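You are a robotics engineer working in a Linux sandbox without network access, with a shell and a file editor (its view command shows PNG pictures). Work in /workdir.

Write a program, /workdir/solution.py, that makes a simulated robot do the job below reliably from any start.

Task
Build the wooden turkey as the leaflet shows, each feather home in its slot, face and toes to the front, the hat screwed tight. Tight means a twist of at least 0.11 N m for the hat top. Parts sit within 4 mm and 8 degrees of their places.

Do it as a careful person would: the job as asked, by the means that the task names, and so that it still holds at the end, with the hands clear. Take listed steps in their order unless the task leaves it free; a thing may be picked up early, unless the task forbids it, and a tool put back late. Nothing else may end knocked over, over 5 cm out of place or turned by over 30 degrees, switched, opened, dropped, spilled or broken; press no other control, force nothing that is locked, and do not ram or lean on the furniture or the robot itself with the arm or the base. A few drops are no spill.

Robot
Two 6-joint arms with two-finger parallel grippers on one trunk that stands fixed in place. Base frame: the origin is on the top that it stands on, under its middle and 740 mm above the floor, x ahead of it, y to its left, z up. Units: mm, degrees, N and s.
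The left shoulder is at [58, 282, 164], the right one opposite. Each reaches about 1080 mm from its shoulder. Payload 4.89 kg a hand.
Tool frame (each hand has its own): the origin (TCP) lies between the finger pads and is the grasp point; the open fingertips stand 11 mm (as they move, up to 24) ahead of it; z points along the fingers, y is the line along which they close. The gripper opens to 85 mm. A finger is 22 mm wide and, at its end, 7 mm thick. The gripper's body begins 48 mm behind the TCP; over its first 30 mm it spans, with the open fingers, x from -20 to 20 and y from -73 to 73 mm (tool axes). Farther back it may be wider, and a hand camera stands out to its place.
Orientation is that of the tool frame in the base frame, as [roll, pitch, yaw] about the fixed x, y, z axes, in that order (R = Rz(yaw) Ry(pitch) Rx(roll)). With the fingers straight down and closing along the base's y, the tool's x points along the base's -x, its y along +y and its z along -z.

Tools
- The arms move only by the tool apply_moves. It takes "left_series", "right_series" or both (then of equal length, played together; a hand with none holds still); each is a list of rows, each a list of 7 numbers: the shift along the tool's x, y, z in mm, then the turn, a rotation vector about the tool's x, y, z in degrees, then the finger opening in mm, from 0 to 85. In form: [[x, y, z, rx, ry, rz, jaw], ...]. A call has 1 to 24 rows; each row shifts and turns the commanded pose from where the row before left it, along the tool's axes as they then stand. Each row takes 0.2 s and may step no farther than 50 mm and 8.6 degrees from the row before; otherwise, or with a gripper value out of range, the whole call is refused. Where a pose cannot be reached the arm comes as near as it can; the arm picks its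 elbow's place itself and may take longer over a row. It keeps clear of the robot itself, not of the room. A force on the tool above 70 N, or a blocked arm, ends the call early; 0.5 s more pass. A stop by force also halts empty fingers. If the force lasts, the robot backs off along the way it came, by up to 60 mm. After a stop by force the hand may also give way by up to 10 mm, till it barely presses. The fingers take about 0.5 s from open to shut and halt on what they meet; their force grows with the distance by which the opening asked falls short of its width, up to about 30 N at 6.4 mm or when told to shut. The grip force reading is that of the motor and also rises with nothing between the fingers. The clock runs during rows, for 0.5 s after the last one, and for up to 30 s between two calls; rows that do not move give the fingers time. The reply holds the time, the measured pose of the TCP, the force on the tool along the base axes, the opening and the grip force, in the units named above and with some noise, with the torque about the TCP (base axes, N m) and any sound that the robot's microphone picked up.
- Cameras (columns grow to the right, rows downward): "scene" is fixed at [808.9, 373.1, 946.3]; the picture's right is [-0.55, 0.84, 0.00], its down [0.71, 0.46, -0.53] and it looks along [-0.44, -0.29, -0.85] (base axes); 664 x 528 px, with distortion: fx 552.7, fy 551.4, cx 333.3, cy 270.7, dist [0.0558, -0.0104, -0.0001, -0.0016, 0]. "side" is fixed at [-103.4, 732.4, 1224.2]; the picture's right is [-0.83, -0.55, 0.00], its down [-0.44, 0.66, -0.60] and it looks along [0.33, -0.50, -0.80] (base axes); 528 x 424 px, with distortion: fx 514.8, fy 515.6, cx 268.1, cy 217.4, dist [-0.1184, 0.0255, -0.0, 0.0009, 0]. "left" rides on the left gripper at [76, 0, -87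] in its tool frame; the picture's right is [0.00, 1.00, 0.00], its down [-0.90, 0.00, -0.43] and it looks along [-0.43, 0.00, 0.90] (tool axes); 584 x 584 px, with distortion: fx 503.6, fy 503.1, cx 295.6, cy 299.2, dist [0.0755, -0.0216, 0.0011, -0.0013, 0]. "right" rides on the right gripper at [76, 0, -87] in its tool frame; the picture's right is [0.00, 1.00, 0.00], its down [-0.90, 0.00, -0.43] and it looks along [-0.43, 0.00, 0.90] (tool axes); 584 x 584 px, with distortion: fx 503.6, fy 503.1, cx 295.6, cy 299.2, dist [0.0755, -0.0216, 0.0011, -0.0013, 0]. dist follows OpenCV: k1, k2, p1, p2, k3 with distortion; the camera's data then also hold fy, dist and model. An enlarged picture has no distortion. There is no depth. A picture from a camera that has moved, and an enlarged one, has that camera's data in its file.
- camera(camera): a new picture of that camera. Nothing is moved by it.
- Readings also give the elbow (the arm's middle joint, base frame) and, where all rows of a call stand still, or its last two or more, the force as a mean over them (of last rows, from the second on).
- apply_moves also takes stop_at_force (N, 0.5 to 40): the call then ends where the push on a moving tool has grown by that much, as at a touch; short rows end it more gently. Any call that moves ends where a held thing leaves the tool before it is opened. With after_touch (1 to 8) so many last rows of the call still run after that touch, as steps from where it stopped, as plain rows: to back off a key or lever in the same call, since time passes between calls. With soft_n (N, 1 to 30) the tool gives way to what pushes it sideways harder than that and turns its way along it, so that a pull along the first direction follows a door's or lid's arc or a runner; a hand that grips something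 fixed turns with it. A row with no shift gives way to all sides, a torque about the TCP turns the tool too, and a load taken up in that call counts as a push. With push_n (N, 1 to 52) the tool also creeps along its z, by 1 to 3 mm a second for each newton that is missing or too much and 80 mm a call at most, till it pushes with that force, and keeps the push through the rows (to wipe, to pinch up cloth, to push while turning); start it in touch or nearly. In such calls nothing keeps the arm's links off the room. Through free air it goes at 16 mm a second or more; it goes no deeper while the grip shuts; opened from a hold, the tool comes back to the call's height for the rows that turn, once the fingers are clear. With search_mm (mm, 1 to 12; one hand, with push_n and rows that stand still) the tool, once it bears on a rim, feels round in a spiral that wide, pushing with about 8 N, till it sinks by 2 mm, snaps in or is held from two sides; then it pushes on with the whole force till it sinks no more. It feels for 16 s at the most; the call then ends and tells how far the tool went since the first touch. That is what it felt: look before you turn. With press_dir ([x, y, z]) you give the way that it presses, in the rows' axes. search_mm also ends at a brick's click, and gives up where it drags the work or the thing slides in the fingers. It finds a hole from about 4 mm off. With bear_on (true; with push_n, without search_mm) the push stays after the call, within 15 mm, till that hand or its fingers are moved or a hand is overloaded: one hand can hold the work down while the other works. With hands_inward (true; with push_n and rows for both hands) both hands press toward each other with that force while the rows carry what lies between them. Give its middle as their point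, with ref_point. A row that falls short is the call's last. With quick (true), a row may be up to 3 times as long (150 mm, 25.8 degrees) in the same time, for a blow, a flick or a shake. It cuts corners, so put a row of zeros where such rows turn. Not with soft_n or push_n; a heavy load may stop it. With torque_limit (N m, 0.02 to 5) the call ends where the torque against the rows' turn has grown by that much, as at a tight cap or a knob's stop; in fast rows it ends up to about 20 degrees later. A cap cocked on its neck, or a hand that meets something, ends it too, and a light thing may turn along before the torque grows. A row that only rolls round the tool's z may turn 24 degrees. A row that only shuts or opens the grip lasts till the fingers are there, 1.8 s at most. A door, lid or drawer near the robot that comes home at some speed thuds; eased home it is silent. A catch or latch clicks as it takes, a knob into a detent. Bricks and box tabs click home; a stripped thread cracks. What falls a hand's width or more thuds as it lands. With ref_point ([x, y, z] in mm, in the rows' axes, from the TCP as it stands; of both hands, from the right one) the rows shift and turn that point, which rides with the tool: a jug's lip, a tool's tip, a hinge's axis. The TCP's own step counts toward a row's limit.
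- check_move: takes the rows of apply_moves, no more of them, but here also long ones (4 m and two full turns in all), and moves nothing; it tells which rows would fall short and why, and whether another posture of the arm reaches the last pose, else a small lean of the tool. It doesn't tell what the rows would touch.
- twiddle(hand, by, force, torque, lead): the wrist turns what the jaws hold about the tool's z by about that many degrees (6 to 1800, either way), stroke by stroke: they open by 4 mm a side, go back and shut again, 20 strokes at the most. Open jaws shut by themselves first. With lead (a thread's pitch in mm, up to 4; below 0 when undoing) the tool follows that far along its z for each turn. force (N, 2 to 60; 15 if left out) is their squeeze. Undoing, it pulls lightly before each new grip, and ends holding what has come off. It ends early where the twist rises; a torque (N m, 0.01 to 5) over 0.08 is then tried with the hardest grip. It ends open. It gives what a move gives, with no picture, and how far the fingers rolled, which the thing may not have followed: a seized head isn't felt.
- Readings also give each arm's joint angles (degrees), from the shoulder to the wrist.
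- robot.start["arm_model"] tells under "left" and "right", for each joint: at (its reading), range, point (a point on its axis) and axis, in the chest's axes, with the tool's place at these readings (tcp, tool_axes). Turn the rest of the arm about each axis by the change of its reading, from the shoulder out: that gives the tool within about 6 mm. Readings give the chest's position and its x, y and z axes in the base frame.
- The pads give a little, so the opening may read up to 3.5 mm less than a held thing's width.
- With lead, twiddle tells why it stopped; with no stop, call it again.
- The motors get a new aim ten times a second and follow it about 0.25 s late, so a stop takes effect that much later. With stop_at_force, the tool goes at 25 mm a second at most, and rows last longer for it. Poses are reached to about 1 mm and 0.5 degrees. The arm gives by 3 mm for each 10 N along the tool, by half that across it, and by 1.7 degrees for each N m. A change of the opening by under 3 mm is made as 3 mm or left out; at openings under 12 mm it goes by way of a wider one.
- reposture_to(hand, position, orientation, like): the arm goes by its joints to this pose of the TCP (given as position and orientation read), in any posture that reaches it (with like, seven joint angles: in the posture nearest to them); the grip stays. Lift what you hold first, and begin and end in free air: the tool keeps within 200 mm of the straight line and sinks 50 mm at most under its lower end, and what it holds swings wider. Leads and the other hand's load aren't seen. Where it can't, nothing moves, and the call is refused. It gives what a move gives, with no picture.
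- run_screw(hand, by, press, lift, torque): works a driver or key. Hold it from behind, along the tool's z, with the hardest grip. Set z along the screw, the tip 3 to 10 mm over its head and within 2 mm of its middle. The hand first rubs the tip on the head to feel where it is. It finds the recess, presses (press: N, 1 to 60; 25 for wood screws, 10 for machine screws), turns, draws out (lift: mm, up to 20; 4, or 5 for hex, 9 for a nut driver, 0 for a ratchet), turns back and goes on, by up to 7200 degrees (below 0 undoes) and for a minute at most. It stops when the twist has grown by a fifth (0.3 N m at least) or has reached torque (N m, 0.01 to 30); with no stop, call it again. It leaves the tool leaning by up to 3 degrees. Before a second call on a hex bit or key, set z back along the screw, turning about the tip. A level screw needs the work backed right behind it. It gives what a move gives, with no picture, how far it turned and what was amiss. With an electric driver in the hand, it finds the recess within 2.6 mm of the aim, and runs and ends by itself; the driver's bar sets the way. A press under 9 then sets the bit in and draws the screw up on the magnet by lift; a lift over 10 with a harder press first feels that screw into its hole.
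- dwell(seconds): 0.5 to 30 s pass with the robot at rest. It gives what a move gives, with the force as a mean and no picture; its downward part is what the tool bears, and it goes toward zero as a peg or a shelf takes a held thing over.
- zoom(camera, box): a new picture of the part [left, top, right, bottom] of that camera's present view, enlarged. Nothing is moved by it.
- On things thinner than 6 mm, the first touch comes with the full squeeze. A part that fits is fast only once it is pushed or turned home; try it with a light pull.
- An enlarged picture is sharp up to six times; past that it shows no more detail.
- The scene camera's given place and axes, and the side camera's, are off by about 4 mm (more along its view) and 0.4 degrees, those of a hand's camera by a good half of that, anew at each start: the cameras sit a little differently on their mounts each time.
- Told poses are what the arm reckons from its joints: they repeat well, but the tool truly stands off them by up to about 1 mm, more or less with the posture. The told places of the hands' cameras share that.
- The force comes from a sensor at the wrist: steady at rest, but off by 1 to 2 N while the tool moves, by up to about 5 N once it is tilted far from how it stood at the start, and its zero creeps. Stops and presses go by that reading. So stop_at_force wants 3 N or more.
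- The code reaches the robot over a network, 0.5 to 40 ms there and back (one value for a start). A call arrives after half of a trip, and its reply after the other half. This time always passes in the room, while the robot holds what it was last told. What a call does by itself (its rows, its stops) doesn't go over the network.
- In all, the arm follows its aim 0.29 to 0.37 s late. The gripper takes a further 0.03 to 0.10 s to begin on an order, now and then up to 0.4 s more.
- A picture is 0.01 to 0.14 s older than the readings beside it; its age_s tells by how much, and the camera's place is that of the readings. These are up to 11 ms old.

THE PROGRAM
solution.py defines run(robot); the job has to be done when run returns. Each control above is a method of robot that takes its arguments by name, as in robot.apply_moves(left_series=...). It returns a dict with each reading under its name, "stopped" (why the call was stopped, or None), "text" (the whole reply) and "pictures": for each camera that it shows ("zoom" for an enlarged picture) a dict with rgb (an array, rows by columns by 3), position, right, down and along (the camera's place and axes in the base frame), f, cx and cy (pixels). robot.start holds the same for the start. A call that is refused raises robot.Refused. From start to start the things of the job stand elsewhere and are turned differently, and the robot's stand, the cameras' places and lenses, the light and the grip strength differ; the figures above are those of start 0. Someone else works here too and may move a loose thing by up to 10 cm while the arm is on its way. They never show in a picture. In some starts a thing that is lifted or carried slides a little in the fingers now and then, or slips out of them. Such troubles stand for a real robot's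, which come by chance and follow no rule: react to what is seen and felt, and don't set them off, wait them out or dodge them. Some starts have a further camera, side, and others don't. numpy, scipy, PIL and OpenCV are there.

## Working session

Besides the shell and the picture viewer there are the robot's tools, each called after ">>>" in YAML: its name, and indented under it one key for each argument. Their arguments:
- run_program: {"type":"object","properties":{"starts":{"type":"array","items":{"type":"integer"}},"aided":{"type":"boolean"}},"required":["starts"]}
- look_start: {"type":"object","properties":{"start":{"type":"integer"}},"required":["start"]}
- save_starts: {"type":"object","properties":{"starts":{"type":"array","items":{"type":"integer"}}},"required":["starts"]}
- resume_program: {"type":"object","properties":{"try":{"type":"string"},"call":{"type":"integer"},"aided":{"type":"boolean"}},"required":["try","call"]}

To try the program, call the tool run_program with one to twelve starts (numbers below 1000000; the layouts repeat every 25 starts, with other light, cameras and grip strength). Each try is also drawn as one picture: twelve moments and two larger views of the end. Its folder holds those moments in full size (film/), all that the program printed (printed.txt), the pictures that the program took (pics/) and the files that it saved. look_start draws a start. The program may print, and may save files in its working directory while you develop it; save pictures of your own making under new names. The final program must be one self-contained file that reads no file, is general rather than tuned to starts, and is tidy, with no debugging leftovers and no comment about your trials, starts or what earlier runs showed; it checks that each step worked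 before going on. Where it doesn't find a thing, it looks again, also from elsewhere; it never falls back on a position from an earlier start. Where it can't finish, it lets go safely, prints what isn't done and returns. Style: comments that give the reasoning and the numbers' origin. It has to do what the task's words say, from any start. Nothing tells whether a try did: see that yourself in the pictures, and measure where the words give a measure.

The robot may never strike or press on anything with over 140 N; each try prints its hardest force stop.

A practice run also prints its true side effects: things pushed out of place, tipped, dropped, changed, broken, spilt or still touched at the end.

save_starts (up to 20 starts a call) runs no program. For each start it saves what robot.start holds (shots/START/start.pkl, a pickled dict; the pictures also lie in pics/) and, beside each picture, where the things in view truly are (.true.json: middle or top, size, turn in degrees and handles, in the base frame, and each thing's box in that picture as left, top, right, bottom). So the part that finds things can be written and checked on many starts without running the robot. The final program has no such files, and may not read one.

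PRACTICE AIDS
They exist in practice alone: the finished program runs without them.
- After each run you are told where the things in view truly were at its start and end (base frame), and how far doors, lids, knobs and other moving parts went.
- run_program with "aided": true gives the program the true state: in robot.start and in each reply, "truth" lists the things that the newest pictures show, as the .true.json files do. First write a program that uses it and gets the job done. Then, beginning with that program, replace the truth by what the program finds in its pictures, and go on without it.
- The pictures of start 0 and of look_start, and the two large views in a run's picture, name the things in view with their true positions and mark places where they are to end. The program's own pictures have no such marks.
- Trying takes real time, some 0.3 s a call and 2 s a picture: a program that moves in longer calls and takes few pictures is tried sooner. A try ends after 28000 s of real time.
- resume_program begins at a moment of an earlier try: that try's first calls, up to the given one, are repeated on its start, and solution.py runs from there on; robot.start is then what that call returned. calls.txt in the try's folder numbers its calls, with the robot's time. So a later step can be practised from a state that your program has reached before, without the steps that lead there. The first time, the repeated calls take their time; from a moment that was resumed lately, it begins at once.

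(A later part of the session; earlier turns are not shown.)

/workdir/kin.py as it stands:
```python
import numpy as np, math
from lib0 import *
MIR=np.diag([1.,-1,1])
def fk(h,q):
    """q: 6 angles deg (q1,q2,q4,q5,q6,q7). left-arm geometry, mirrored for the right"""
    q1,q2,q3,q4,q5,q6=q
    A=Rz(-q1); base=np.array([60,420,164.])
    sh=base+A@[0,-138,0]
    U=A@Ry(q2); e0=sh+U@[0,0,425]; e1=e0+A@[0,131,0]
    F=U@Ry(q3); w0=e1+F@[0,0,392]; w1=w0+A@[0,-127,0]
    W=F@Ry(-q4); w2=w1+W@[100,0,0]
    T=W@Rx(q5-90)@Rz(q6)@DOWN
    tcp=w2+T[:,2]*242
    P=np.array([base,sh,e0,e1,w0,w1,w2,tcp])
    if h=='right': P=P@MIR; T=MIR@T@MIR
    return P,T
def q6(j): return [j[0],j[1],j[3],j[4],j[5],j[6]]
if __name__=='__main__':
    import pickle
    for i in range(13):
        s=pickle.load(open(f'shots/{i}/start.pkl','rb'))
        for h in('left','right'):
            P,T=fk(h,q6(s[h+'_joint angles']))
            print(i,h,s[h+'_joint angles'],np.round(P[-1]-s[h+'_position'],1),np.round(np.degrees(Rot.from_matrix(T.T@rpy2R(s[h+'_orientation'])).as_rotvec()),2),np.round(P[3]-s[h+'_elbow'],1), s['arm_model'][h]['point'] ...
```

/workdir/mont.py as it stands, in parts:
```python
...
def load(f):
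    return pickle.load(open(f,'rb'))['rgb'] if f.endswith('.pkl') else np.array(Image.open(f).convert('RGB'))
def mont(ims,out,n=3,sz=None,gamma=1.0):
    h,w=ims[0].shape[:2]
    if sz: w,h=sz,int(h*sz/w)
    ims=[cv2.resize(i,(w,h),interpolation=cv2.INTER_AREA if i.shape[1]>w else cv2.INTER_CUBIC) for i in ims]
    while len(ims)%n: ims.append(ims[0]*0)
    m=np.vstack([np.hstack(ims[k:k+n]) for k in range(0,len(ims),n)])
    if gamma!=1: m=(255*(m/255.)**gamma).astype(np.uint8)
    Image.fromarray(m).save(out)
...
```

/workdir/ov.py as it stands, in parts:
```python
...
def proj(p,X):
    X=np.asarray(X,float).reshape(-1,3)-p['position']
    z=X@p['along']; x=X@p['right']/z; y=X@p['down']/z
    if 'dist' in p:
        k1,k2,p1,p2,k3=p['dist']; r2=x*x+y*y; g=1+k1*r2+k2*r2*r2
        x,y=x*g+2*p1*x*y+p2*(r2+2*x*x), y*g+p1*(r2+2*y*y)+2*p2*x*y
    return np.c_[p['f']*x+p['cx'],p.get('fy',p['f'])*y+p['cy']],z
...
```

```bash
cd /workdir && cat ov.py mont.py t3.py solution.py | head -400; ls runs/010_start5 runs/010_start4 runs/010_start10 runs/005_start3 runs/006_start3
```

```text
import numpy as np, cv2, pickle
from kin import *
def proj(p,X):
    X=np.asarray(X,float).reshape(-1,3)-p['position']
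    z=X@p['along']; x=X@p['right']/z; y=X@p['down']/z
    if 'dist' in p:
        k1,k2,p1,p2,k3=p['dist']; r2=x*x+y*y; g=1+k1*r2+k2*r2*r2
        x,y=x*g+2*p1*x*y+p2*(r2+2*x*x), y*g+p1*(r2+2*y*y)+2*p2*x*y
    return np.c_[p['f']*x+p['cx'],p.get('fy',p['f'])*y+p['cy']],z
def ray(p,uv):
    uv=np.asarray(uv,float).reshape(-1,1,2)
    K=np.array([[p['f'],0,p['cx']],[0,p.get('fy',p['f']),p['cy']],[0,0,1]])
    n=cv2.undistortPoints(uv,K,np.array(p.get('dist',[0,0,0,0,0]),float)).reshape(-1,2)
    d=n[:,:1]*p['right']+n[:,1:]*p['down']+p['along']
    return d/np.linalg.norm(d,axis=1,keepdims=True)
def onz(p,uv,z):
    d=ray(p,uv); return p['position']+d*((z-p['position'][2])/d[:,2])[:,None]
def tri(obs):
    A=np.zeros((3,3)); b=np.zeros(3)
    for p,uv in obs:
        d=ray(p,uv)[0]; M=np.eye(3)-np.outer(d,d); A+=M; b+=M@p['position']
    X=np.linalg.solve(A,b)
    return X,[np.round(proj(p,X)[0][0]-uv,1) for p,uv in obs]
def drawcap(img,p,a,b,r,col,S=1):
    m=np.zeros(img.shape[:2],np.uint8)
    for t in np.linspace(0,1,30):
        uv,z=proj(p,np.array(a)*(1-t)+np.array(b)*t)
        if z[0]>r*1.2 and np.abs(uv).max()<2000: cv2.circle(m,tuple(np.round(uv[0]*S).astype(int)),int(S*p['f']*r/z[0]),255,-1)
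    c,_=cv2.findContours(m,cv2.RETR_EXTERNAL,cv2.CHAIN_APPROX_NONE); cv2.drawContours(img,c,-1,col,1)
def caps(h,q):
    P,T=fk(h,q); base,sh,e0,e1,w0,w1,w2,tcp=P
    u=lambda v:v/np.linalg.norm(v)
    n=u(sh-base)
    return [(base*[1,1,0],base,66),(base,sh+n*15,62),(sh,e0,52),(e0+n*15,e1,60),(e1,w0,42),(w0,w1,42),(w1-u(w2-w1)*20,w2,42),(w2-T[:,2]*20,tcp-T[:,2]*100,42)]
if __name__=='__main__':
    from mont import mont
    ims=[]
    for i,c in [(1,'scene'),(7,'scene'),(10,'scene'),(2,'scene')]:
        s=pickle.load(open(f'shots/{i}/start.pkl','rb')); p=s['pictures'][c]; S=1.5
        img=cv2.resize(p['rgb'],None,fx=S,fy=S)
        for h in('left','right'):
            for a,b,r in caps(h,q6(s[h+'_joint angles'])): drawcap(img,p,a,b,r,(0,255,0),S)
        drawcap(img,p,[0,0,0],[0,0,100],55,(255,0,0),S)
        drawcap(img,p,[0,0,130],[-180,0,850],20,(255,0,0),S)
        ims.append(img)
    mont(ims,'v/a.png',2,None,0.8)
import sys,pickle,numpy as np,cv2
from PIL import Image
def load(f):
    return pickle.load(open(f,'rb'))['rgb'] if f.endswith('.pkl') else np.array(Image.open(f).convert('RGB'))
def mont(ims,out,n=3,sz=None,gamma=1.0):
    h,w=ims[0].shape[:2]
    if sz: w,h=sz,int(h*sz/w)
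    ims=[cv2.resize(i,(w,h),interpolation=cv2.INTER_AREA if i.shape[1]>w else cv2.INTER_CUBIC) for i in ims]
    while len(ims)%n: ims.append(ims[0]*0)
    m=np.vstack([np.hstack(ims[k:k+n]) for k in range(0,len(ims),n)])
    if gamma!=1: m=(255*(m/255.)**gamma).astype(np.uint8)
    Image.fromarray(m).save(out)
if __name__=='__main__':
    n=int(sys.argv[2]); sz=int(sys.argv[3]); g=float(sys.argv[4])
    mont([load(f) for f in sys.argv[5:]],sys.argv[1],n,sz or None,g)
from ov import *
from mont import mont
import sys,glob
def ortho(ps,z,res=1.5):
    xs=np.arange(-150,660,res); ys=np.arange(-650,750,res)
    G=np.stack(np.meshgrid(xs,ys,indexing='ij'),-1); G=np.concatenate([G,np.full(G.shape[:2]+(1,),z)],-1)
    best=np.zeros(G.shape[:2]); out=np.zeros(G.shape[:2]+(3,),np.uint8)
    for p in ps:
        uv,d=proj(p,G); uv=uv.reshape(G.shape[:2]+(2,)).astype(np.float32)
        im=cv2.remap(p['rgb'],uv[...,0],uv[...,1],cv2.INTER_LINEAR)
        ok=(uv>0).all(-1)&(uv<583).all(-1)&((uv[...,1]<370)|(np.abs(uv[...,0]-292)<160))
        v=G-p['position']; w=ok*(-v[...,2]/np.linalg.norm(v,axis=-1))
        out[w>best]=im[w>best]; best=np.maximum(best,w)
    for x in range(-100,700,100): cv2.line(out,(0,int((x+150)/res)),(out.shape[1],int((x+150)/res)),(0,255,255),1); cv2.putText(out,str(x),(2,int((x+150)/res)-2),0,0.4,(0,255,255))
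    for y in range(-600,800,100): cv2.line(out,(int((y+650)/res),0),(int((y+650)/res),out.shape[0]),(0,255,255),1); cv2.putText(out,str(y),(int((y+650)/res)+2,10),0,0.4,(0,255,255))
    return out
mont([ortho([pickle.load(open(f,'rb')) for f in sorted(glob.glob(f'runs/009_start{s}/*.pkl'))],15.) for s in sys.argv[1:]],'v/a.png',2,None,0.8)
"""Builds the wooden turkey."""
import math
from dataclasses import dataclass, field

import cv2
import numpy as np
from scipy.ndimage import map_coordinates
from scipy.spatial import ConvexHull
from scipy.spatial.transform import Rotation


# ---------------------------------------------------------------- poses
# A pose is a 4 x 4 matrix; lengths are in mm and angles in degrees.

X, Y, Z = np.eye(3)


def shift(x=0.0, y=0.0, z=0.0):
    pose = np.eye(4)
    pose[:3, 3] = x, y, z
    return pose


def turn(x=0.0, y=0.0, z=0.0):
    """The turn by a rotation vector."""
    pose = np.eye(4)
    pose[:3, :3] = cv2.Rodrigues(np.radians([float(x), float(y), float(z)]))[0]
    return pose


def inv(pose):
    out = np.eye(4)
    out[:3, :3] = pose[:3, :3].T
    out[:3, 3] = -pose[:3, :3].T @ pose[:3, 3]
    return out


def apply(pose, points):
    return np.asarray(points, float) @ pose[:3, :3].T + pose[:3, 3]


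def step_between(a, b):
    """Shift and rotation vector that lead from pose a to pose b, in a's axes."""
    rel = inv(a) @ b
    return np.r_[rel[:3, 3], Rotation.from_matrix(rel[:3, :3]).as_rotvec(degrees=True)]


def stepped(step):
    return shift(*step[:3]) @ turn(*step[3:])


def gap(a, b):
    """Distance and angle between two poses."""
    step = step_between(a, b)
    return np.linalg.norm(step[:3]), np.linalg.norm(step[3:])


def on_table(x, y, yaw=0.0, z=0.0):
    return shift(x, y, z) @ turn(z=yaw)


def yaw_of(pose):
    return math.degrees(math.atan2(pose[1, 0], pose[0, 0]))


def unit(v):
    v = np.asarray(v, float)
    return v / np.maximum(np.linalg.norm(v, axis=-1, keepdims=True), 1e-9)


DOWN = turn(y=180)  # the tool with its fingers straight down


# ---------------------------------------------------------------- arms
# The link lengths are read off robot.start["arm_model"]. The right arm is the left one's
# mirror image. Joint vectors leave out the third joint, which is locked.

HANDS = ("left", "right")
MIRROR = np.diag([1.0, -1.0, 1.0, 1.0])
BASE = np.array([60.0, 420.0, 164.0])
UPPER_ARM, FOREARM, WRIST_LINK, TOOL_LENGTH = 425.0, 392.0, 100.0, 242.0
SHOULDER_OUT, ELBOW_IN, WRIST_OUT = 138.0, 131.0, 127.0
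# The joints' ranges less a margin; the elbow and the wrist also stay off their
# stretched postures, where small steps of the tool need large ones of the joints.
JOINT_LOW = np.array([-165.0, -90.0, 14.0, -62.0, 14.0, -171.0])
JOINT_HIGH = np.array([165.0, 108.0, 160.0, 268.0, 166.0, 171.0])
CAMERA_AT = np.array([76.0, 0.0, -87.0])  # the hand camera in the tool frame
CAMERA_LEAN = 25.5  # its view leans toward the fingers by this angle


def other(hand):
    return HANDS[hand == "left"]


def turns_about(axis, angles):
    return Rotation.from_rotvec(np.outer(angles, axis), degrees=True).as_matrix()


def forward(hand, joints):
    """For n joint vectors: the 8 points from base to TCP (n, 8, 3) and the tool's poses."""
    q = np.atleast_2d(joints)
    column = turns_about(Z, -q[:, 0])
    upper = column @ turns_about(Y, q[:, 1])
    fore = upper @ turns_about(Y, q[:, 2])
    wrist = fore @ turns_about(Y, -q[:, 3])
    tool = wrist @ turns_about(X, q[:, 4] - 90) @ turns_about(Z, q[:, 5]) @ DOWN[:3, :3]
    side = column[:, :, 1]
    links = [np.tile(BASE, (len(q), 1)), -SHOULDER_OUT * side, UPPER_ARM * upper[:, :, 2],
             ELBOW_IN * side, FOREARM * fore[:, :, 2], -WRIST_OUT * side,
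             WRIST_LINK * wrist[:, :, 0], TOOL_LENGTH * tool[:, :, 2]]
    points = np.cumsum(np.stack(links, 1), 1)
    poses = np.tile(np.eye(4), (len(q), 1, 1))
    poses[:, :3, :3], poses[:, :3, 3] = tool, points[:, -1]
    if hand == "right":
        return points * [1, -1, 1], MIRROR @ poses @ MIRROR
    return points, poses


def inverse(hand, pose):
    """The joints for a tool pose, with elbow and wrist as at the start; None if out of reach."""
    if hand == "right":
        pose = MIRROR @ pose @ MIRROR
    wrist = pose[:3, 3] - TOOL_LENGTH * pose[:3, 2] - BASE
    offset = SHOULDER_OUT - ELBOW_IN + WRIST_OUT
    ahead = wrist[0] ** 2 + wrist[1] ** 2 - offset ** 2
    if ahead < 60 ** 2:
        return None
    ahead = math.sqrt(ahead)
    heading = math.atan2(wrist[1], wrist[0]) + math.atan2(offset, ahead)
    rest = turn(z=-math.degrees(heading)) @ pose @ DOWN
    pitch = math.atan2(rest[0, 2], rest[2, 2])
    x, z = ahead - WRIST_LINK * math.cos(pitch), wrist[2] + WRIST_LINK * math.sin(pitch)
    bend = (x * x + z * z - UPPER_ARM ** 2 - FOREARM ** 2) / (2 * UPPER_ARM * FOREARM)
    if abs(bend) > 1:
        return None
    elbow = math.acos(bend)
    shoulder = math.atan2(x, z) - math.atan2(FOREARM * math.sin(elbow), UPPER_ARM + FOREARM * bend)
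    q = np.degrees([-heading, shoulder, elbow, shoulder + elbow - pitch,
                    math.acos(np.clip(rest[1, 2], -1, 1)), math.atan2(rest[1, 0], rest[1, 1])])
    return q if np.all(q >= JOINT_LOW) and np.all(q <= JOINT_HIGH) else None


def aimed_at(target, distance, heading, lean):
    """The tool pose whose camera sees target from that distance.

    The view leans from straight down by lean, toward the direction heading."""
    pose = turn(z=heading) @ turn(y=CAMERA_LEAN - lean) @ DOWN
    along = pose[:3, :3] @ turn(y=-CAMERA_LEAN)[:3, 2]
    pose[:3, 3] = np.asarray(target) - distance * along - pose[:3, :3] @ CAMERA_AT
    return pose


def looking(eye, target, heading):
    """The tool pose with the camera at eye, aimed at target, the picture's foot toward heading."""
    along = unit(np.subtract(target, eye))
    right = unit(np.cross(turn(z=heading)[:3, 0], along))
    pose = np.eye(4)
    pose[:3, :3] = np.c_[np.cross(right, along), right, along]
    pose = pose @ turn(y=CAMERA_LEAN)
    pose[:3, 3] = eye - pose[:3, :3] @ CAMERA_AT
    return pose

import pickle
class D:
    def __init__(s,robot):
        s.r=robot; s.last=robot.start; s.jaw={h:(85. if s.last[h+'_grip_width']>80 else 0.) for h in HANDS}
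        s.aim={h:s.pose(h) for h in HANDS}; s.n=0
    def pose(s,h):
        T=shift(*s.last[h+'_position']); T[:3,:3]=Rotation.from_euler('xyz',s.last[h+'_orientation'],degrees=True).as_matrix(); return T
    def rows(s,h,T,lin,n=None,step=48):
        if lin:
            d,a=gap(s.aim[h],T); n=n or max(1,math.ceil(max(d/step,a/8.3))); st=step_between(s.aim[h],T)
            ps=[s.aim[h]@stepped(st*i/n) for i in range(n+1)]
        else:
            q0,q1=inverse(h,s.aim[h]),inverse(h,T); assert q1 is not None,T
            for k in ([n] if n else range(1,200)):
                ps=forward(h,np.linspace(q0,q1,k+1))[1]
                if all(gap(a,b)[0]<48 and gap(a,b)[1]<8.3 for a,b in zip(ps,ps[1:])): break
        return [[float(v) for v in step_between(a,b)]+[s.jaw[h]] for a,b in zip(ps,ps[1:])]
    def go(s,h,T,jaw=None,lin=False,step=48,rest=1,**kw):
        if jaw is not None: s.jaw[h]=float(jaw)
        rows=s.rows(h,T,lin,step=step)+[[0]*6+[s.jaw[h]]]*rest
        s.aim[h]=T
        while rows:
            s.last=s.r.apply_moves(**{h+'_series':rows[:24]},**kw); rows=rows[24:]
            if s.last['stopped']: print('STOPPED',s.last['stopped']); s.aim[h]=s.pose(h); break
        if kw: s.aim[h]=s.pose(h)
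        if not getattr(s,'quiet',0): s.say(h)
    def say(s,h,tag=''):
        print(tag,h,s.last['time'],s.last[h+'_position'],s.last[h+'_orientation'],'F',s.last[h+'_contact_force'],'T',s.last[h+'_torque'],'w',s.last[h+'_grip_width'],s.last.get('sound',''))
    def both(s,TL,TR):
        Ts={'left':TL,'right':TR}
        n=max(len(s.rows(h,Ts[h],False)) for h in HANDS)
        rows={h:s.rows(h,Ts[h],False,n)+[[0]*6+[s.jaw[h]]] for h in HANDS}; s.aim=Ts
        for k in range(0,n+1,24):
            s.last=s.r.apply_moves(left_series=rows['left'][k:k+24],right_series=rows['right'][k:k+24])
            if s.last['stopped']: print('STOPPED',s.last['stopped'])
    def grip(s,h,w):
        s.jaw[h]=float(w); s.last=s.r.apply_moves(**{h+'_series':[[0]*6+[float(w)]]}); s.say(h,'grip')
    def snap(s,cam,name,at=None,half=30):
        if at is None: r=s.r.camera(camera=cam); p=dict(r['pictures'][cam])
        else:
            v=apply(inv(s.pose(cam)@shift(*CAMERA_AT)@turn(y=-CAMERA_LEAN)),at)
            u=295.6+503.6*v[1]/v[2]; w=299.2-503.6*v[0]/v[2]; k=max(48,503.6*half/v[2])
            u=min(max(u,k),584-k); w=min(max(w,k),584-k)
            r=s.r.zoom(camera=cam,box=[int(u-k),int(w-k),int(u+k),int(w+k)]); p=dict(r['pictures']['zoom'])
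        p['rgb']=np.array(p['rgb']); p['cam']=cam
        p['reading']={k:v for k,v in s.last.items() if k not in('pictures','text')}
        p['tool']={h:s.pose(h) for h in HANDS}; p['truth']=r.get('truth')
        pickle.dump(p,open(name+'.pkl','wb')); return p
def mir(T): return MIRROR@T@MIRROR
def run(robot):
    d=D(robot); d.quiet=1
    x=robot.start['left_position'][0]
    if abs(x-554.9)<2: jobs=[('head','left',340,-53,20,-10),('wings','left',397,35,45,25+90-90),('body','right',233,-108,34,0)]
    elif abs(x-385.9)<2: jobs=[('feet','left',482,-29,18,-15),('collar','left',415,181,24,0)]
    else: jobs=[('hat','left',123,-165,28,-45),('brim','right',153,180,22,45)]
    up={}
    for h in HANDS:
        T=d.aim[h].copy(); T[2,3]=450; up[h]=T
    d.both(up['left'],up['right'])
    park=on_table(420,380,0,450)@DOWN
    d.both(park,mir(park))
    for name,h,x,y,z,yaw in jobs:
        f=(lambda T:T) if h=='left' else mir
        g=mir if h=='left' else (lambda T:T)
        o=other(h)
        d.go(h,on_table(x,y,yaw,400)@DOWN,jaw=85)
        d.go(h,aimed_at([x,y,20],330,yaw,0),rest=3); d.snap(h,name+'_top',[x,y,20],50)
        d.go(h,on_table(x,y,yaw,260)@DOWN)
        d.go(h,on_table(x,y,yaw,z+60)@DOWN,lin=True,rest=3); d.snap(h,name+'_hover')
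        d.go(h,on_table(x,y,yaw,z)@DOWN,lin=True,stop_at_force=8); d.say(h)
        G=d.aim[h]
        d.grip(h,0); d.snap(h,name+'_grip')
        d.go(h,on_table(x,y,yaw,300)@DOWN,lin=True)
        S=on_table(380,60,0,400)@DOWN
        d.go(h,f(S),rest=3); d.say(h); d.snap(h,name+'_held')
        c=f(S)[:3,3]-[0,0,10]
        d.go(o,f(aimed_at([380,60,390],330,90,90)),rest=3); d.snap(o,name+'_side0',c,50)
        if name in('head','collar','hat'): d.snap(o,name+'_grip0',c+[0,0,70],110)
        d.go(h,f(on_table(380,60,-90,400)@DOWN),rest=3); d.snap(o,name+'_side1',c,50)
        if name in('head','collar','hat'): d.snap(o,name+'_grip1',c+[0,0,70],110)
        d.go(h,f(on_table(380,60,-90,400)@turn(y=-60)@DOWN),rest=3); d.snap(o,name+'_under',c,50)
        d.go(h,f(S)); d.go(o,g(park))
        d.go(h,on_table(x,y,yaw,300)@DOWN); d.go(h,shift(z=0.5)@G,lin=True); d.grip(h,85); d.go(h,on_table(x,y,yaw,400)@DOWN,lin=True)
        d.go(h,f(park))
runs/005_start3:
calls.txt
film
film.png
hub0.pkl
hub1.pkl
hub2.pkl
hub3.pkl
hub4.pkl
hub5.pkl
hub6.pkl
pics
post0.pkl
post1.pkl
post2.pkl
post3.pkl
post4.pkl
post5.pkl
post6.pkl
printed.txt
slot0.pkl
slot2.pkl
solution.py
st0.pkl
st1.pkl
st2.pkl
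st3.pkl
st4.pkl
st5.pkl
st6.pkl

runs/006_start3:
calls.txt
film
film.png
long_edgetip.pkl
long_face.pkl
long_facetip.pkl
long_facez.pkl
long_gripx.pkl
long_gripy.pkl
long_held.pkl
long_heldtip.pkl
long_heldz.pkl
long_hover.pkl
long_pre.pkl
pics
printed.txt
short_edgetip.pkl
short_face.pkl
short_facetip.pkl
short_facez.pkl
short_gripx.pkl
short_gripy.pkl
short_held.pkl
short_heldtip.pkl
short_heldz.pkl
short_hover.pkl
short_pre.pkl
solution.py

runs/010_start10:
brim_grip.pkl
brim_held.pkl
brim_hover.pkl
brim_side0.pkl
brim_side1.pkl
brim_top.pkl
brim_under.pkl
calls.txt
film
film.png
hat_grip.pkl
hat_grip0.pkl
hat_grip1.pkl
hat_held.pkl
hat_hover.pkl
hat_side0.pkl
hat_side1.pkl
hat_top.pkl
hat_under.pkl
pics
printed.txt
solution.py

runs/010_start4:
calls.txt
collar_grip.pkl
collar_grip0.pkl
collar_grip1.pkl
collar_held.pkl
collar_hover.pkl
collar_side0.pkl
collar_side1.pkl
collar_top.pkl
collar_under.pkl
feet_grip.pkl
feet_held.pkl
feet_hover.pkl
feet_side0.pkl
feet_side1.pkl
feet_top.pkl
feet_under.pkl
film
film.png
pics
printed.txt
solution.py

runs/010_start5:
body_grip.pkl
body_held.pkl
body_hover.pkl
body_side0.pkl
body_side1.pkl
body_top.pkl
body_under.pkl
calls.txt
film
film.png
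head_grip.pkl
head_grip0.pkl
head_grip1.pkl
head_held.pkl
head_hover.pkl
head_side0.pkl
head_side1.pkl
head_top.pkl
head_under.pkl
pics
printed.txt
solution.py
wings_grip.pkl
wings_held.pkl
wings_hover.pkl
wings_side0.pkl
wings_side1.pkl
wings_top.pkl
wings_under.pkl
```

View /workdir/start0/pics/000_scene.png

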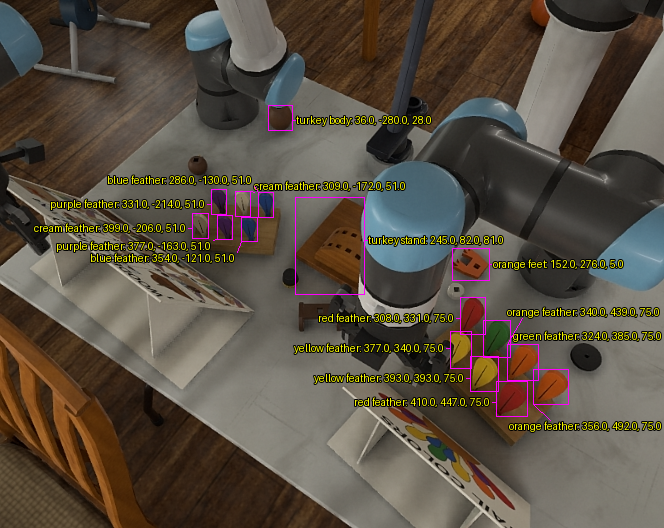

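```bash
cd /workdir && python3 mont.py v/a.png 4 400 0.8 runs/010_start5/{head,wings,body}_{top,side0,side1,under}.pkl && python3 mont.py v/b.png 4 400 0.8 runs/010_start4/feet_{top,side0,side1,under}.pkl runs/010_start4/collar_{top,hover}.pkl runs/010_start10/{hat,brim}_top.pkl
```

```text
(no output)
```

View /workdir/v/a.png

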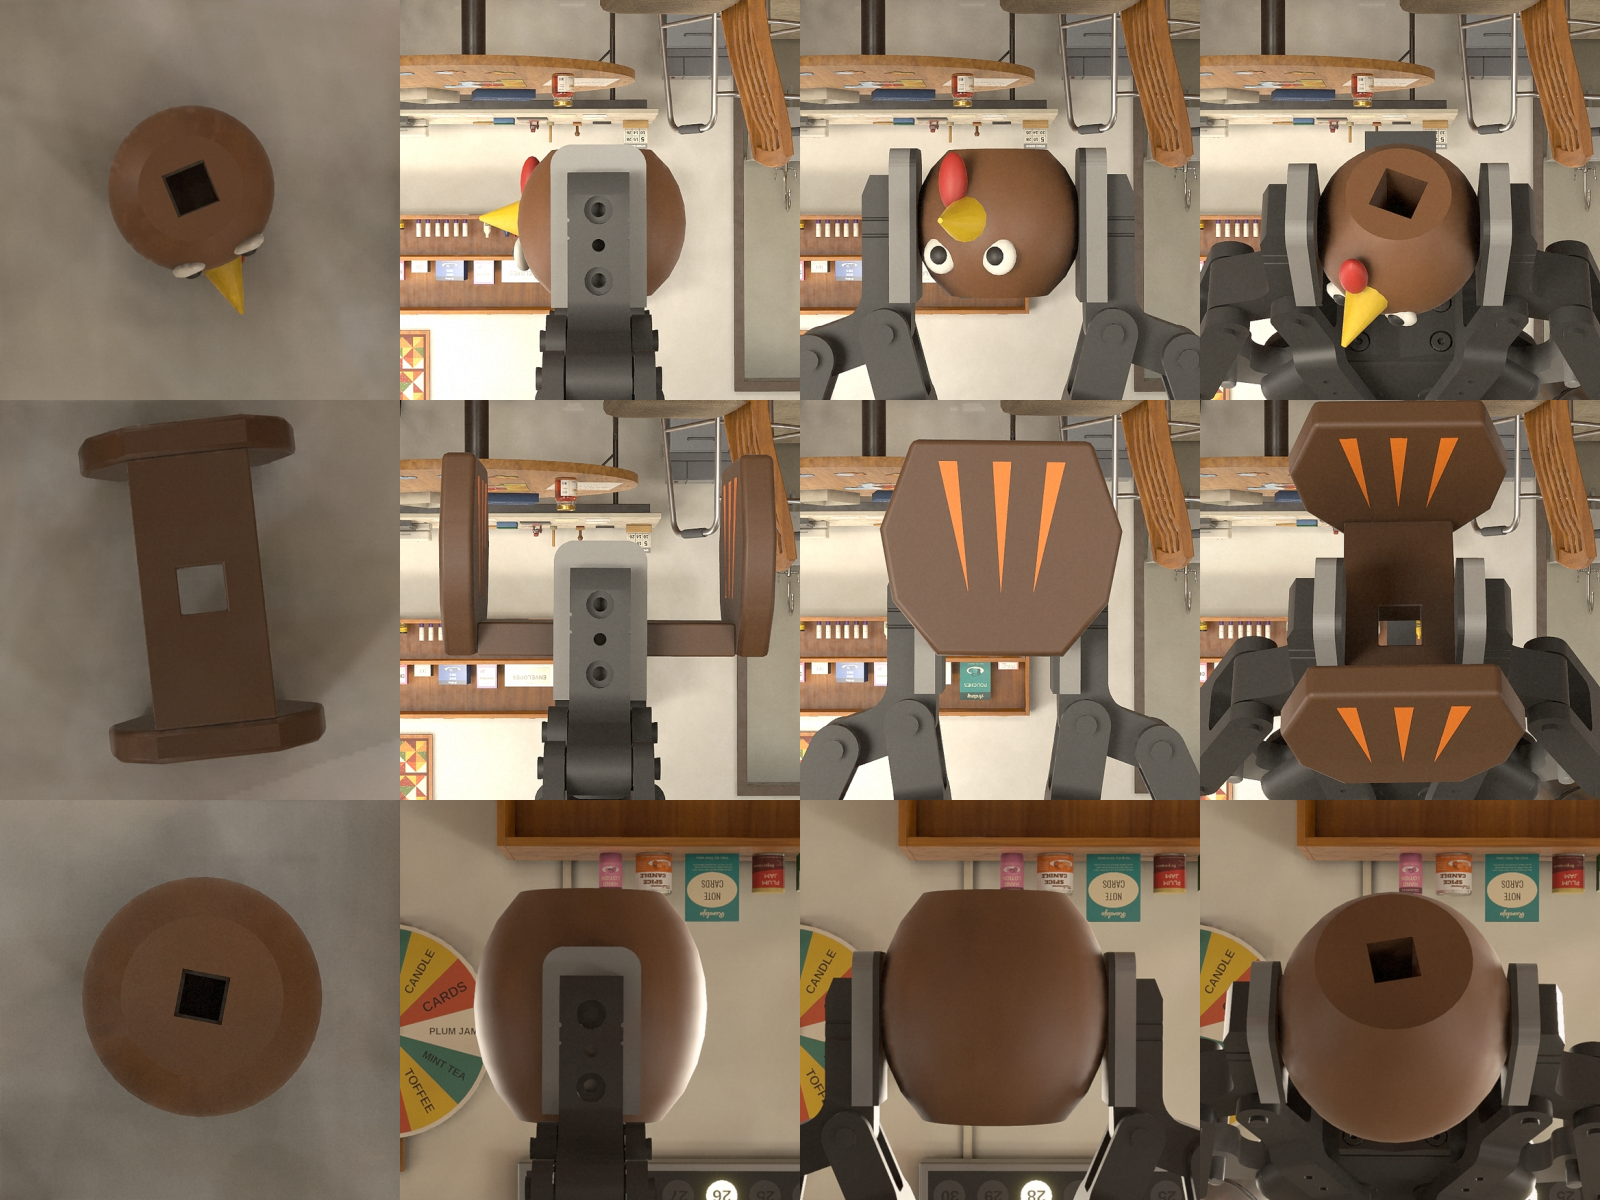

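View /workdir/v/b.png

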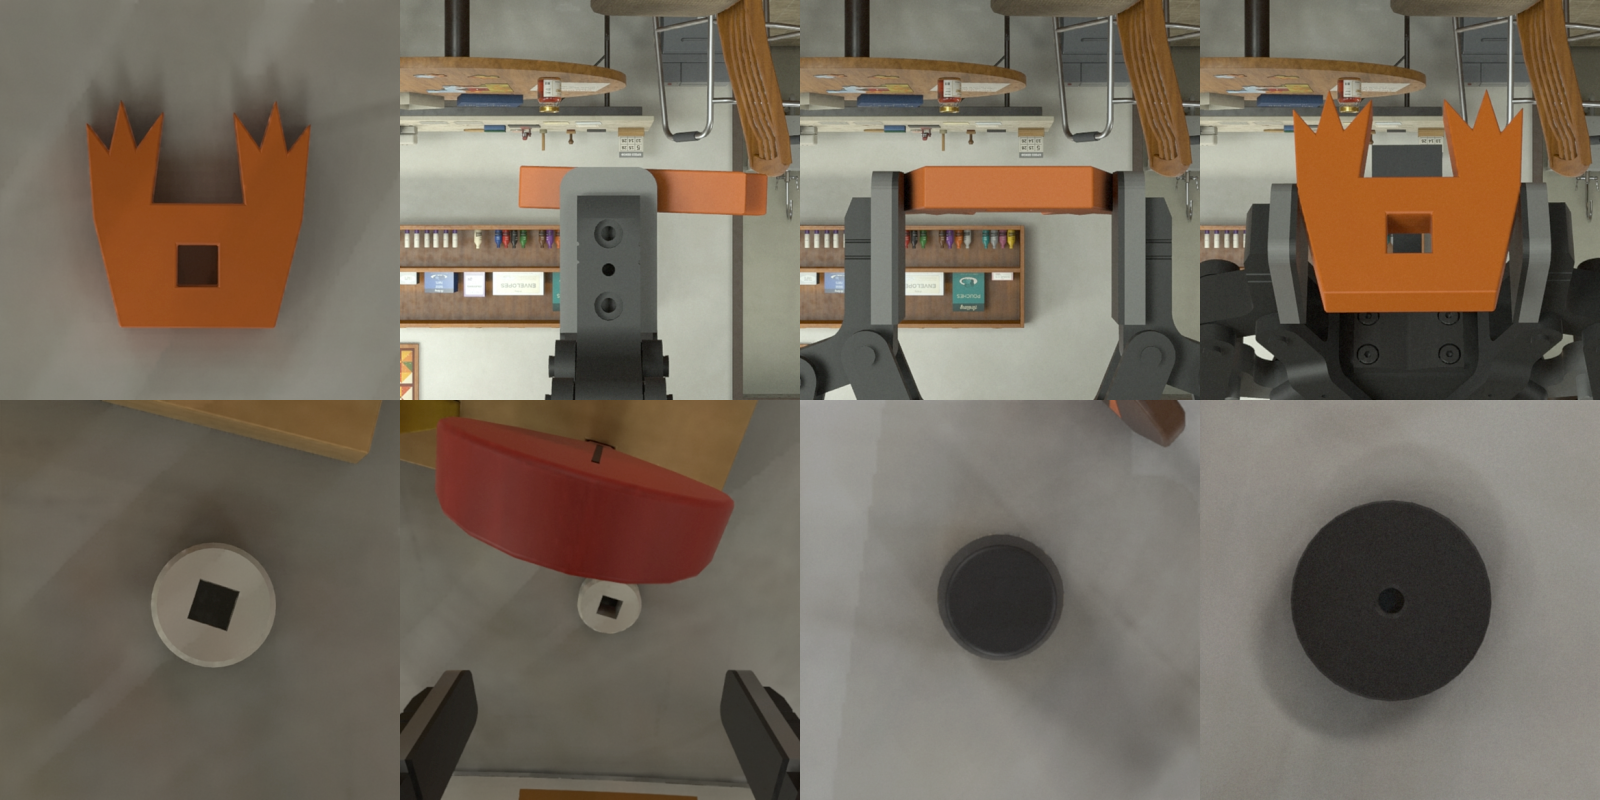

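```bash
cd /workdir && python3 mont.py v/a.png 3 520 0.8 runs/005_start3/{st0,st2,hub0,hub3,post0,post3}.pkl && python3 mont.py v/b.png 3 520 0.8 runs/006_start3/{long_hover,long_heldz,long_facez,long_facetip,short_hover,short_heldz}.pkl; cat runs/005_start3/printed.txt | head -30; tail -25 runs/005_start3/solution.py
```

```text
jgo left [535 166 380] [ 0.  -0.1  0.3] [ 0. -0. -0.] [13.7, 4.2, 0.0, 80.7, 84.9, 90.0, 13.7] [0.0, 0.0, -0.3]
jgo left [330 100 380] [ 0.1  0.3 -0.1] [ 0. -0. -0.] [31.1, -12.7, 0.0, 96.3, 83.7, 90.0, 31.1] [0.2, 0.0, 0.4]
[209.9 100.7 379.3]
[210.1 100.5 379.2]
[210.1 100.5 379.2]
[210.1 100.5 379.2]
[210.1 100.5 379.2]
time: 10.7
left_position: [210.1, 100.5, 379.2]
left_orientation: [180.0, 0.0, 180.0]
left_contact_force: [0.5, 0.1, 0.4]
left_mean force: [0.48, 0.02, 0.45]
left_torque: [-0.01, 0.08, 0.0]
left_grip_width: 85.1
left_gripper_force: 0.2
left_joint angles: [42.5, -22.1, 0.0, 102.7, 80.6, 90.0, 42.5]
left_elbow: [-63.1, 523.0, 558.0]
right_position: [653.3, -281.7, 272.0]
right_orientation: [-180.0, 0.0, 180.0]
right_contact_force: [-0.2, -0.3, -0.1]
right_mean force: [-0.2, 0.02, -0.01]
right_torque: [0.04, -0.03, 0.0]
right_grip_width: 85.1
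right_gripper_force: 0.0
right_joint angles: [0.4, 14.6, 0.0, 84.4, 99.0, 90.0, 0.4]
right_elbow: [167.0, -411.9, 575.1]
chest position: [-0.1, -0.1, 164.1]
chest axes: [[1.0, 0.0, 0.0], [0.0, 1.0, 0.0], [0.0, 0.0, 1.0]]
head pan, tilt: [-0.7, 64.9]
[210.1 100.5 379.2]
    b.last=b.r.dwell(seconds=0.6)
    print('jgo',h,np.round(p,1),np.round(b.pose(h)[0]-p,2),np.round(np.degrees(Rot.from_matrix(R.T@b.pose(h)[1]).as_rotvec()),2),b.last[h+'_joint angles'],b.last[h+'_contact_force'])
def zoom_at(b,h,X,half,name):
    p,R=b.pose(h); c=p+R@[76,0,-87.]; v=R.T@(np.array(X,float)-c)
    z=v@[-0.43,0,0.903]; u=295.6+503.6*v[1]/z; w=299.2+503.6*(v@[-0.903,0,-0.43])/z; r=max(48,503.6*half/z)
    u=min(max(u,r),584-r); w=min(max(w,r),584-r)
    return b.snap(h,name,[int(u-r),int(w-r),int(u+r),int(w+r)])
def run(robot):
    b=B(robot)
    jgo(b,'left',[535,166,380],DOWN)
    jgo(b,'left',[330,100,380],DOWN)
    # does the commanded pose carry over?
    b.last=robot.apply_moves(left_series=[[40,0,0,0,0,0,85]]*3); print(b.pose('left')[0])
    b.last=robot.apply_moves(left_series=[[0,0,0,0,0,0,85]]*3); print(b.pose('left')[0])
    for i in range(3): b.last=robot.dwell(seconds=0.5); print(b.pose('left')[0])
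    print(b.last['text'])
    for i in range(5):
        b.last=robot.apply_moves(left_series=[[-0.2,0,0,0,0,0,85]]); print(b.pose('left')[0])
    for i,(yaw,tilt) in enumerate([(0,0),(0,35),(-90,0),(-90,35),(-150,35),(90,35),(-45,45)]):
        p,R=look_pose([230,20,70],300 if tilt<40 else 400,yaw,tilt)
        jgo(b,'left',p,R)
        b.snap('left',f'st{i}')
        zoom_at(b,'left',[235,20,70],80,f'hub{i}')
        zoom_at(b,'left',[150,20,150],30,f'post{i}')
        if i in(0,2): zoom_at(b,'left',[235,20,85],32,f'slot{i}')
```

View /workdir/v/a.png

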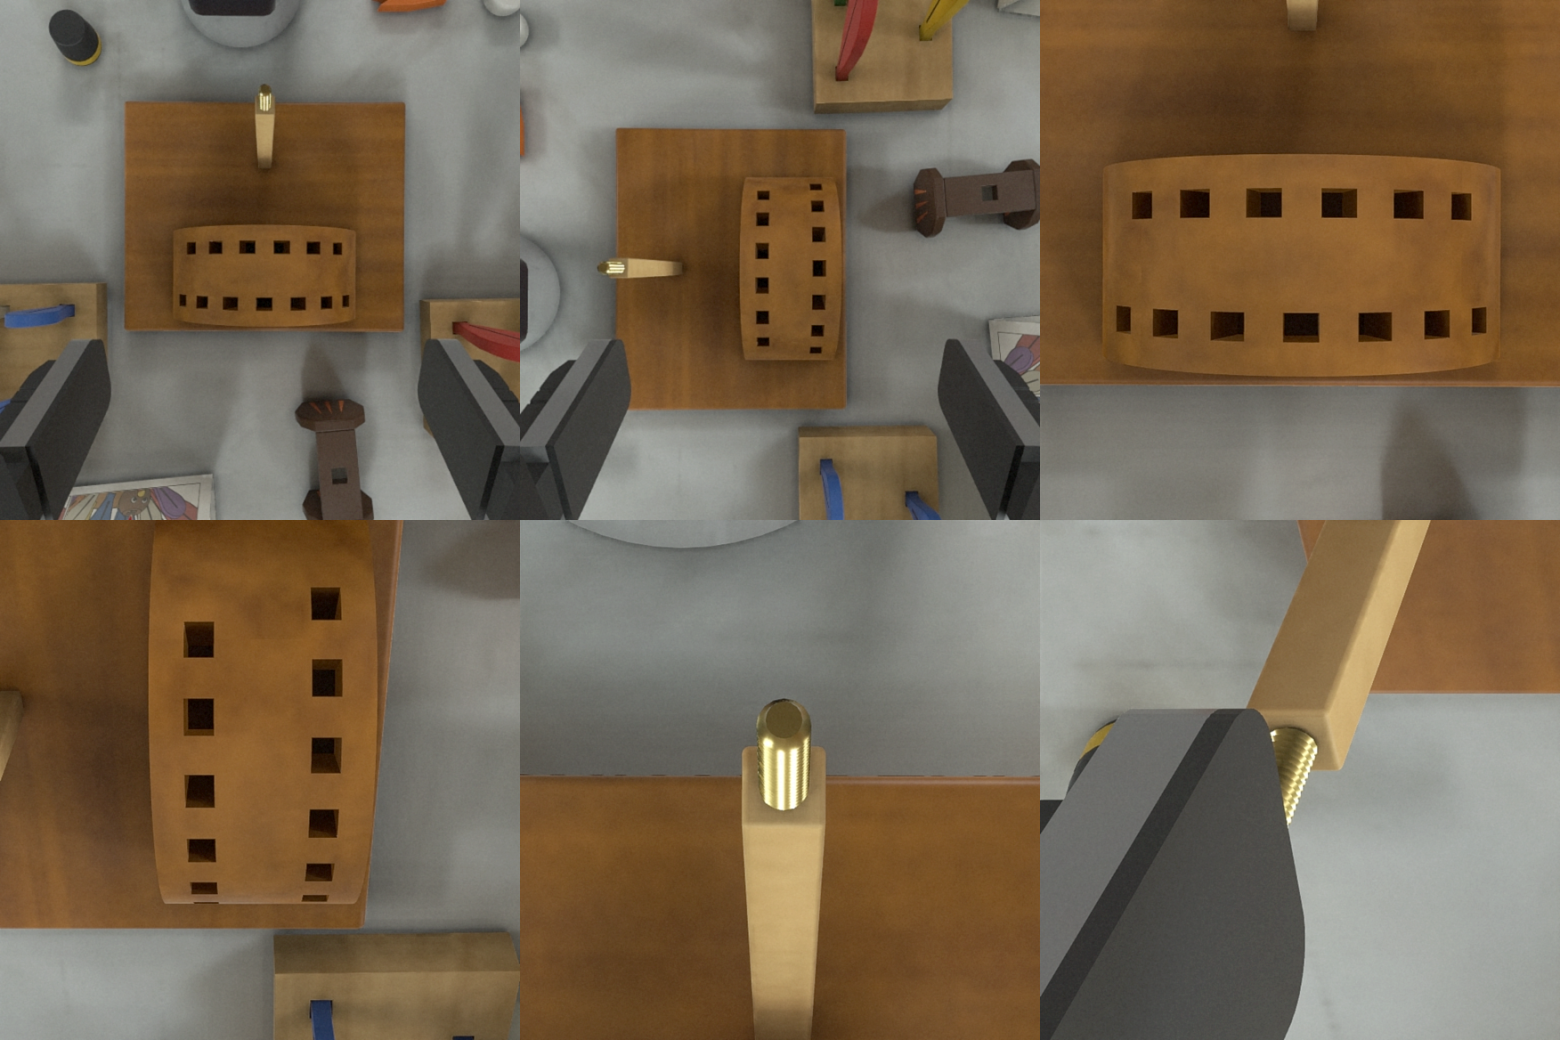

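View /workdir/v/b.png

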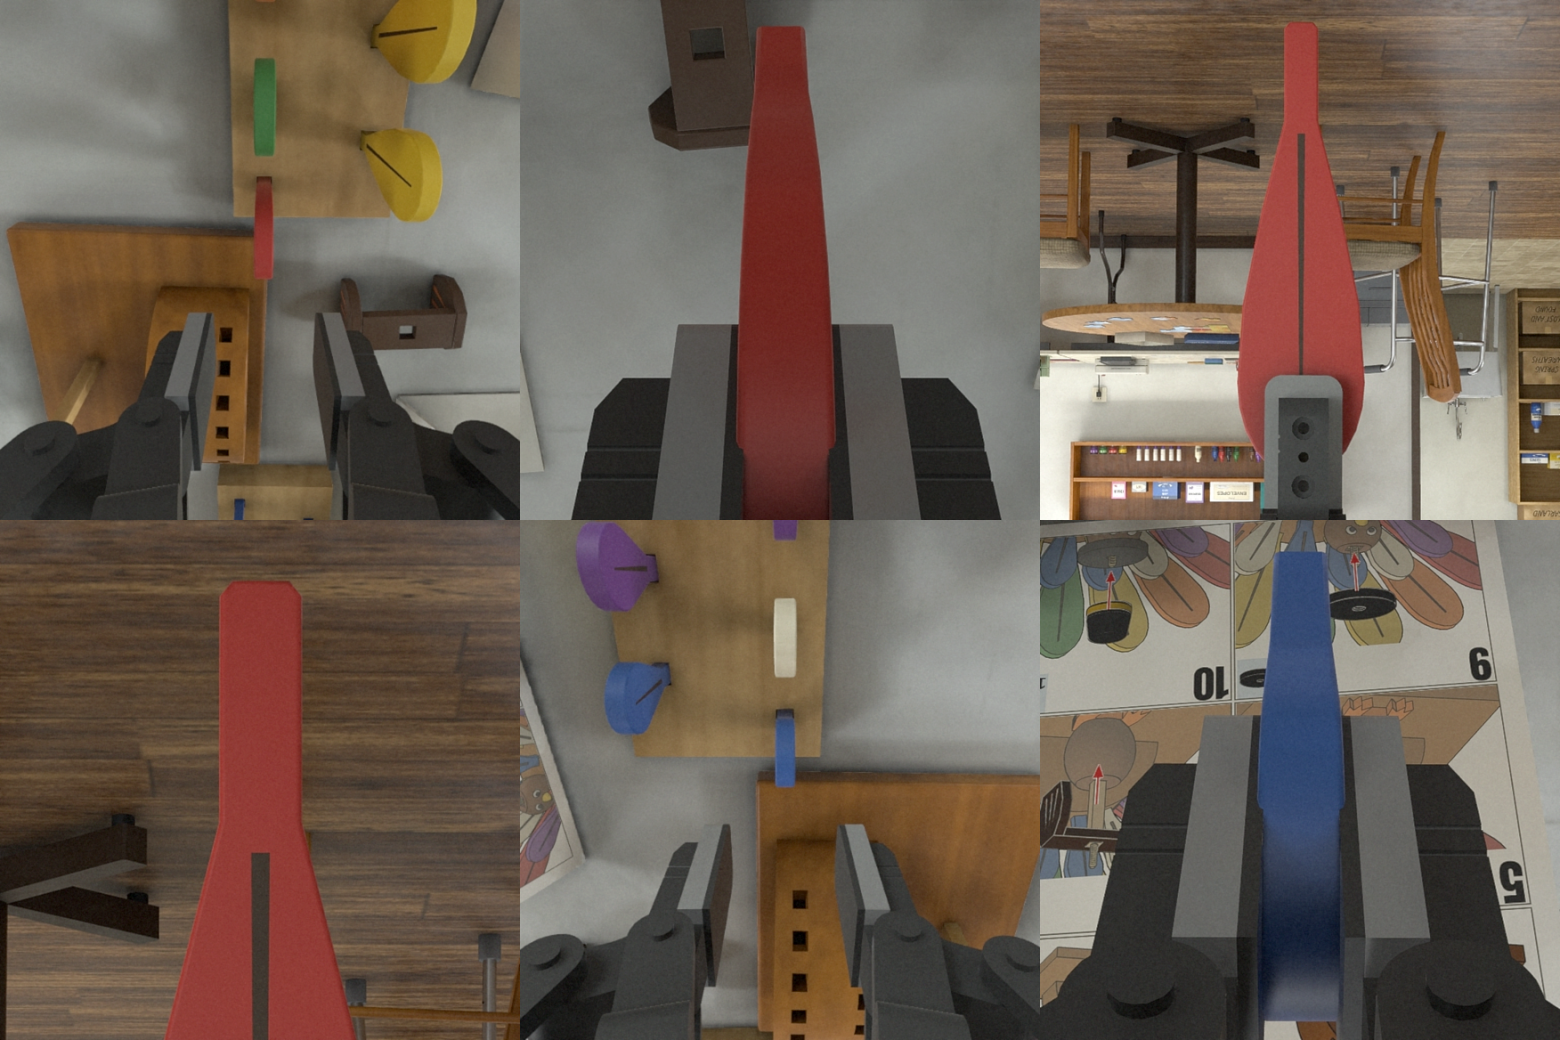

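```bash
cd /workdir && cat > rect.py <<'E'
import pickle,numpy as np,cv2
from ov import proj
from mont import mont
L=lambda f:pickle.load(open(f,'rb'))
def rect(p,o,ex,ey,half,S,grid=10,hy=None):
    hy=hy or half
    a=np.arange(-half*S,half*S)/S; b=np.arange(-hy*S,hy*S)/S
    G=np.asarray(o,float)+a[None,:,None]*np.asarray(ex,float)-b[:,None,None]*np.asarray(ey,float)
    uv=proj(p,G)[0].reshape(len(b),len(a),2).astype(np.float32)
    im=cv2.remap(p['rgb'],uv[...,0],uv[...,1],cv2.INTER_CUBIC)
    im=(255*(im/255.)**0.7).astype(np.uint8)
    if grid:
        ov=im.copy()
        for k in range(-200,201,grid):
            cv2.line(ov,(int((k+half)*S),0),(int((k+half)*S),im.shape[0]),(0,255,255),1); cv2.line(ov,(0,int((hy-k)*S)),(im.shape[1],int((hy-k)*S)),(0,255,255),1)
        im=cv2.addWeighted(im,0.7,ov,0.3,0)
        for k in range(-200,201,grid):
            cv2.putText(im,str(k),(int((k+half)*S)+2,12),0,0.4,(255,255,0)); cv2.putText(im,str(-k),(2,int((hy+k)*S)-2),0,0.4,(255,255,0))
    return im
E
python3 - <<'E'
from rect import *
ims=[]
for n,h in [('head','left'),('wings','left'),('body','right')]:
  for s in '01':
    p=L(f'runs/010_start5/{n}_side{s}.pkl'); T=p['tool'][h]
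    ex=np.cross(p['along'],[0,0,1]); ex/=np.linalg.norm(ex)
    o=T[:3,3].copy()
    if n=='wings' and s=='1': o-=39*p['along']
    ims.append(rect(p,o,ex,[0,0,1],45,6))
mont(ims,'v/a.png',3)
ims=[]
p=L('runs/010_start4/feet_top.pkl'); o=p['position'].copy(); o[2]=10
ims.append(rect(p,o,p['right'],-np.array(p['down']),40,9,5))
p=L('runs/010_start5/wings_top.pkl'); o=p['position'].copy(); o[2]=48
ims.append(rect(p,o,p['right'],-np.array(p['down']),40,9,5))
mont(ims,'v/b.png',2)
E
```

```text
(no output)
```

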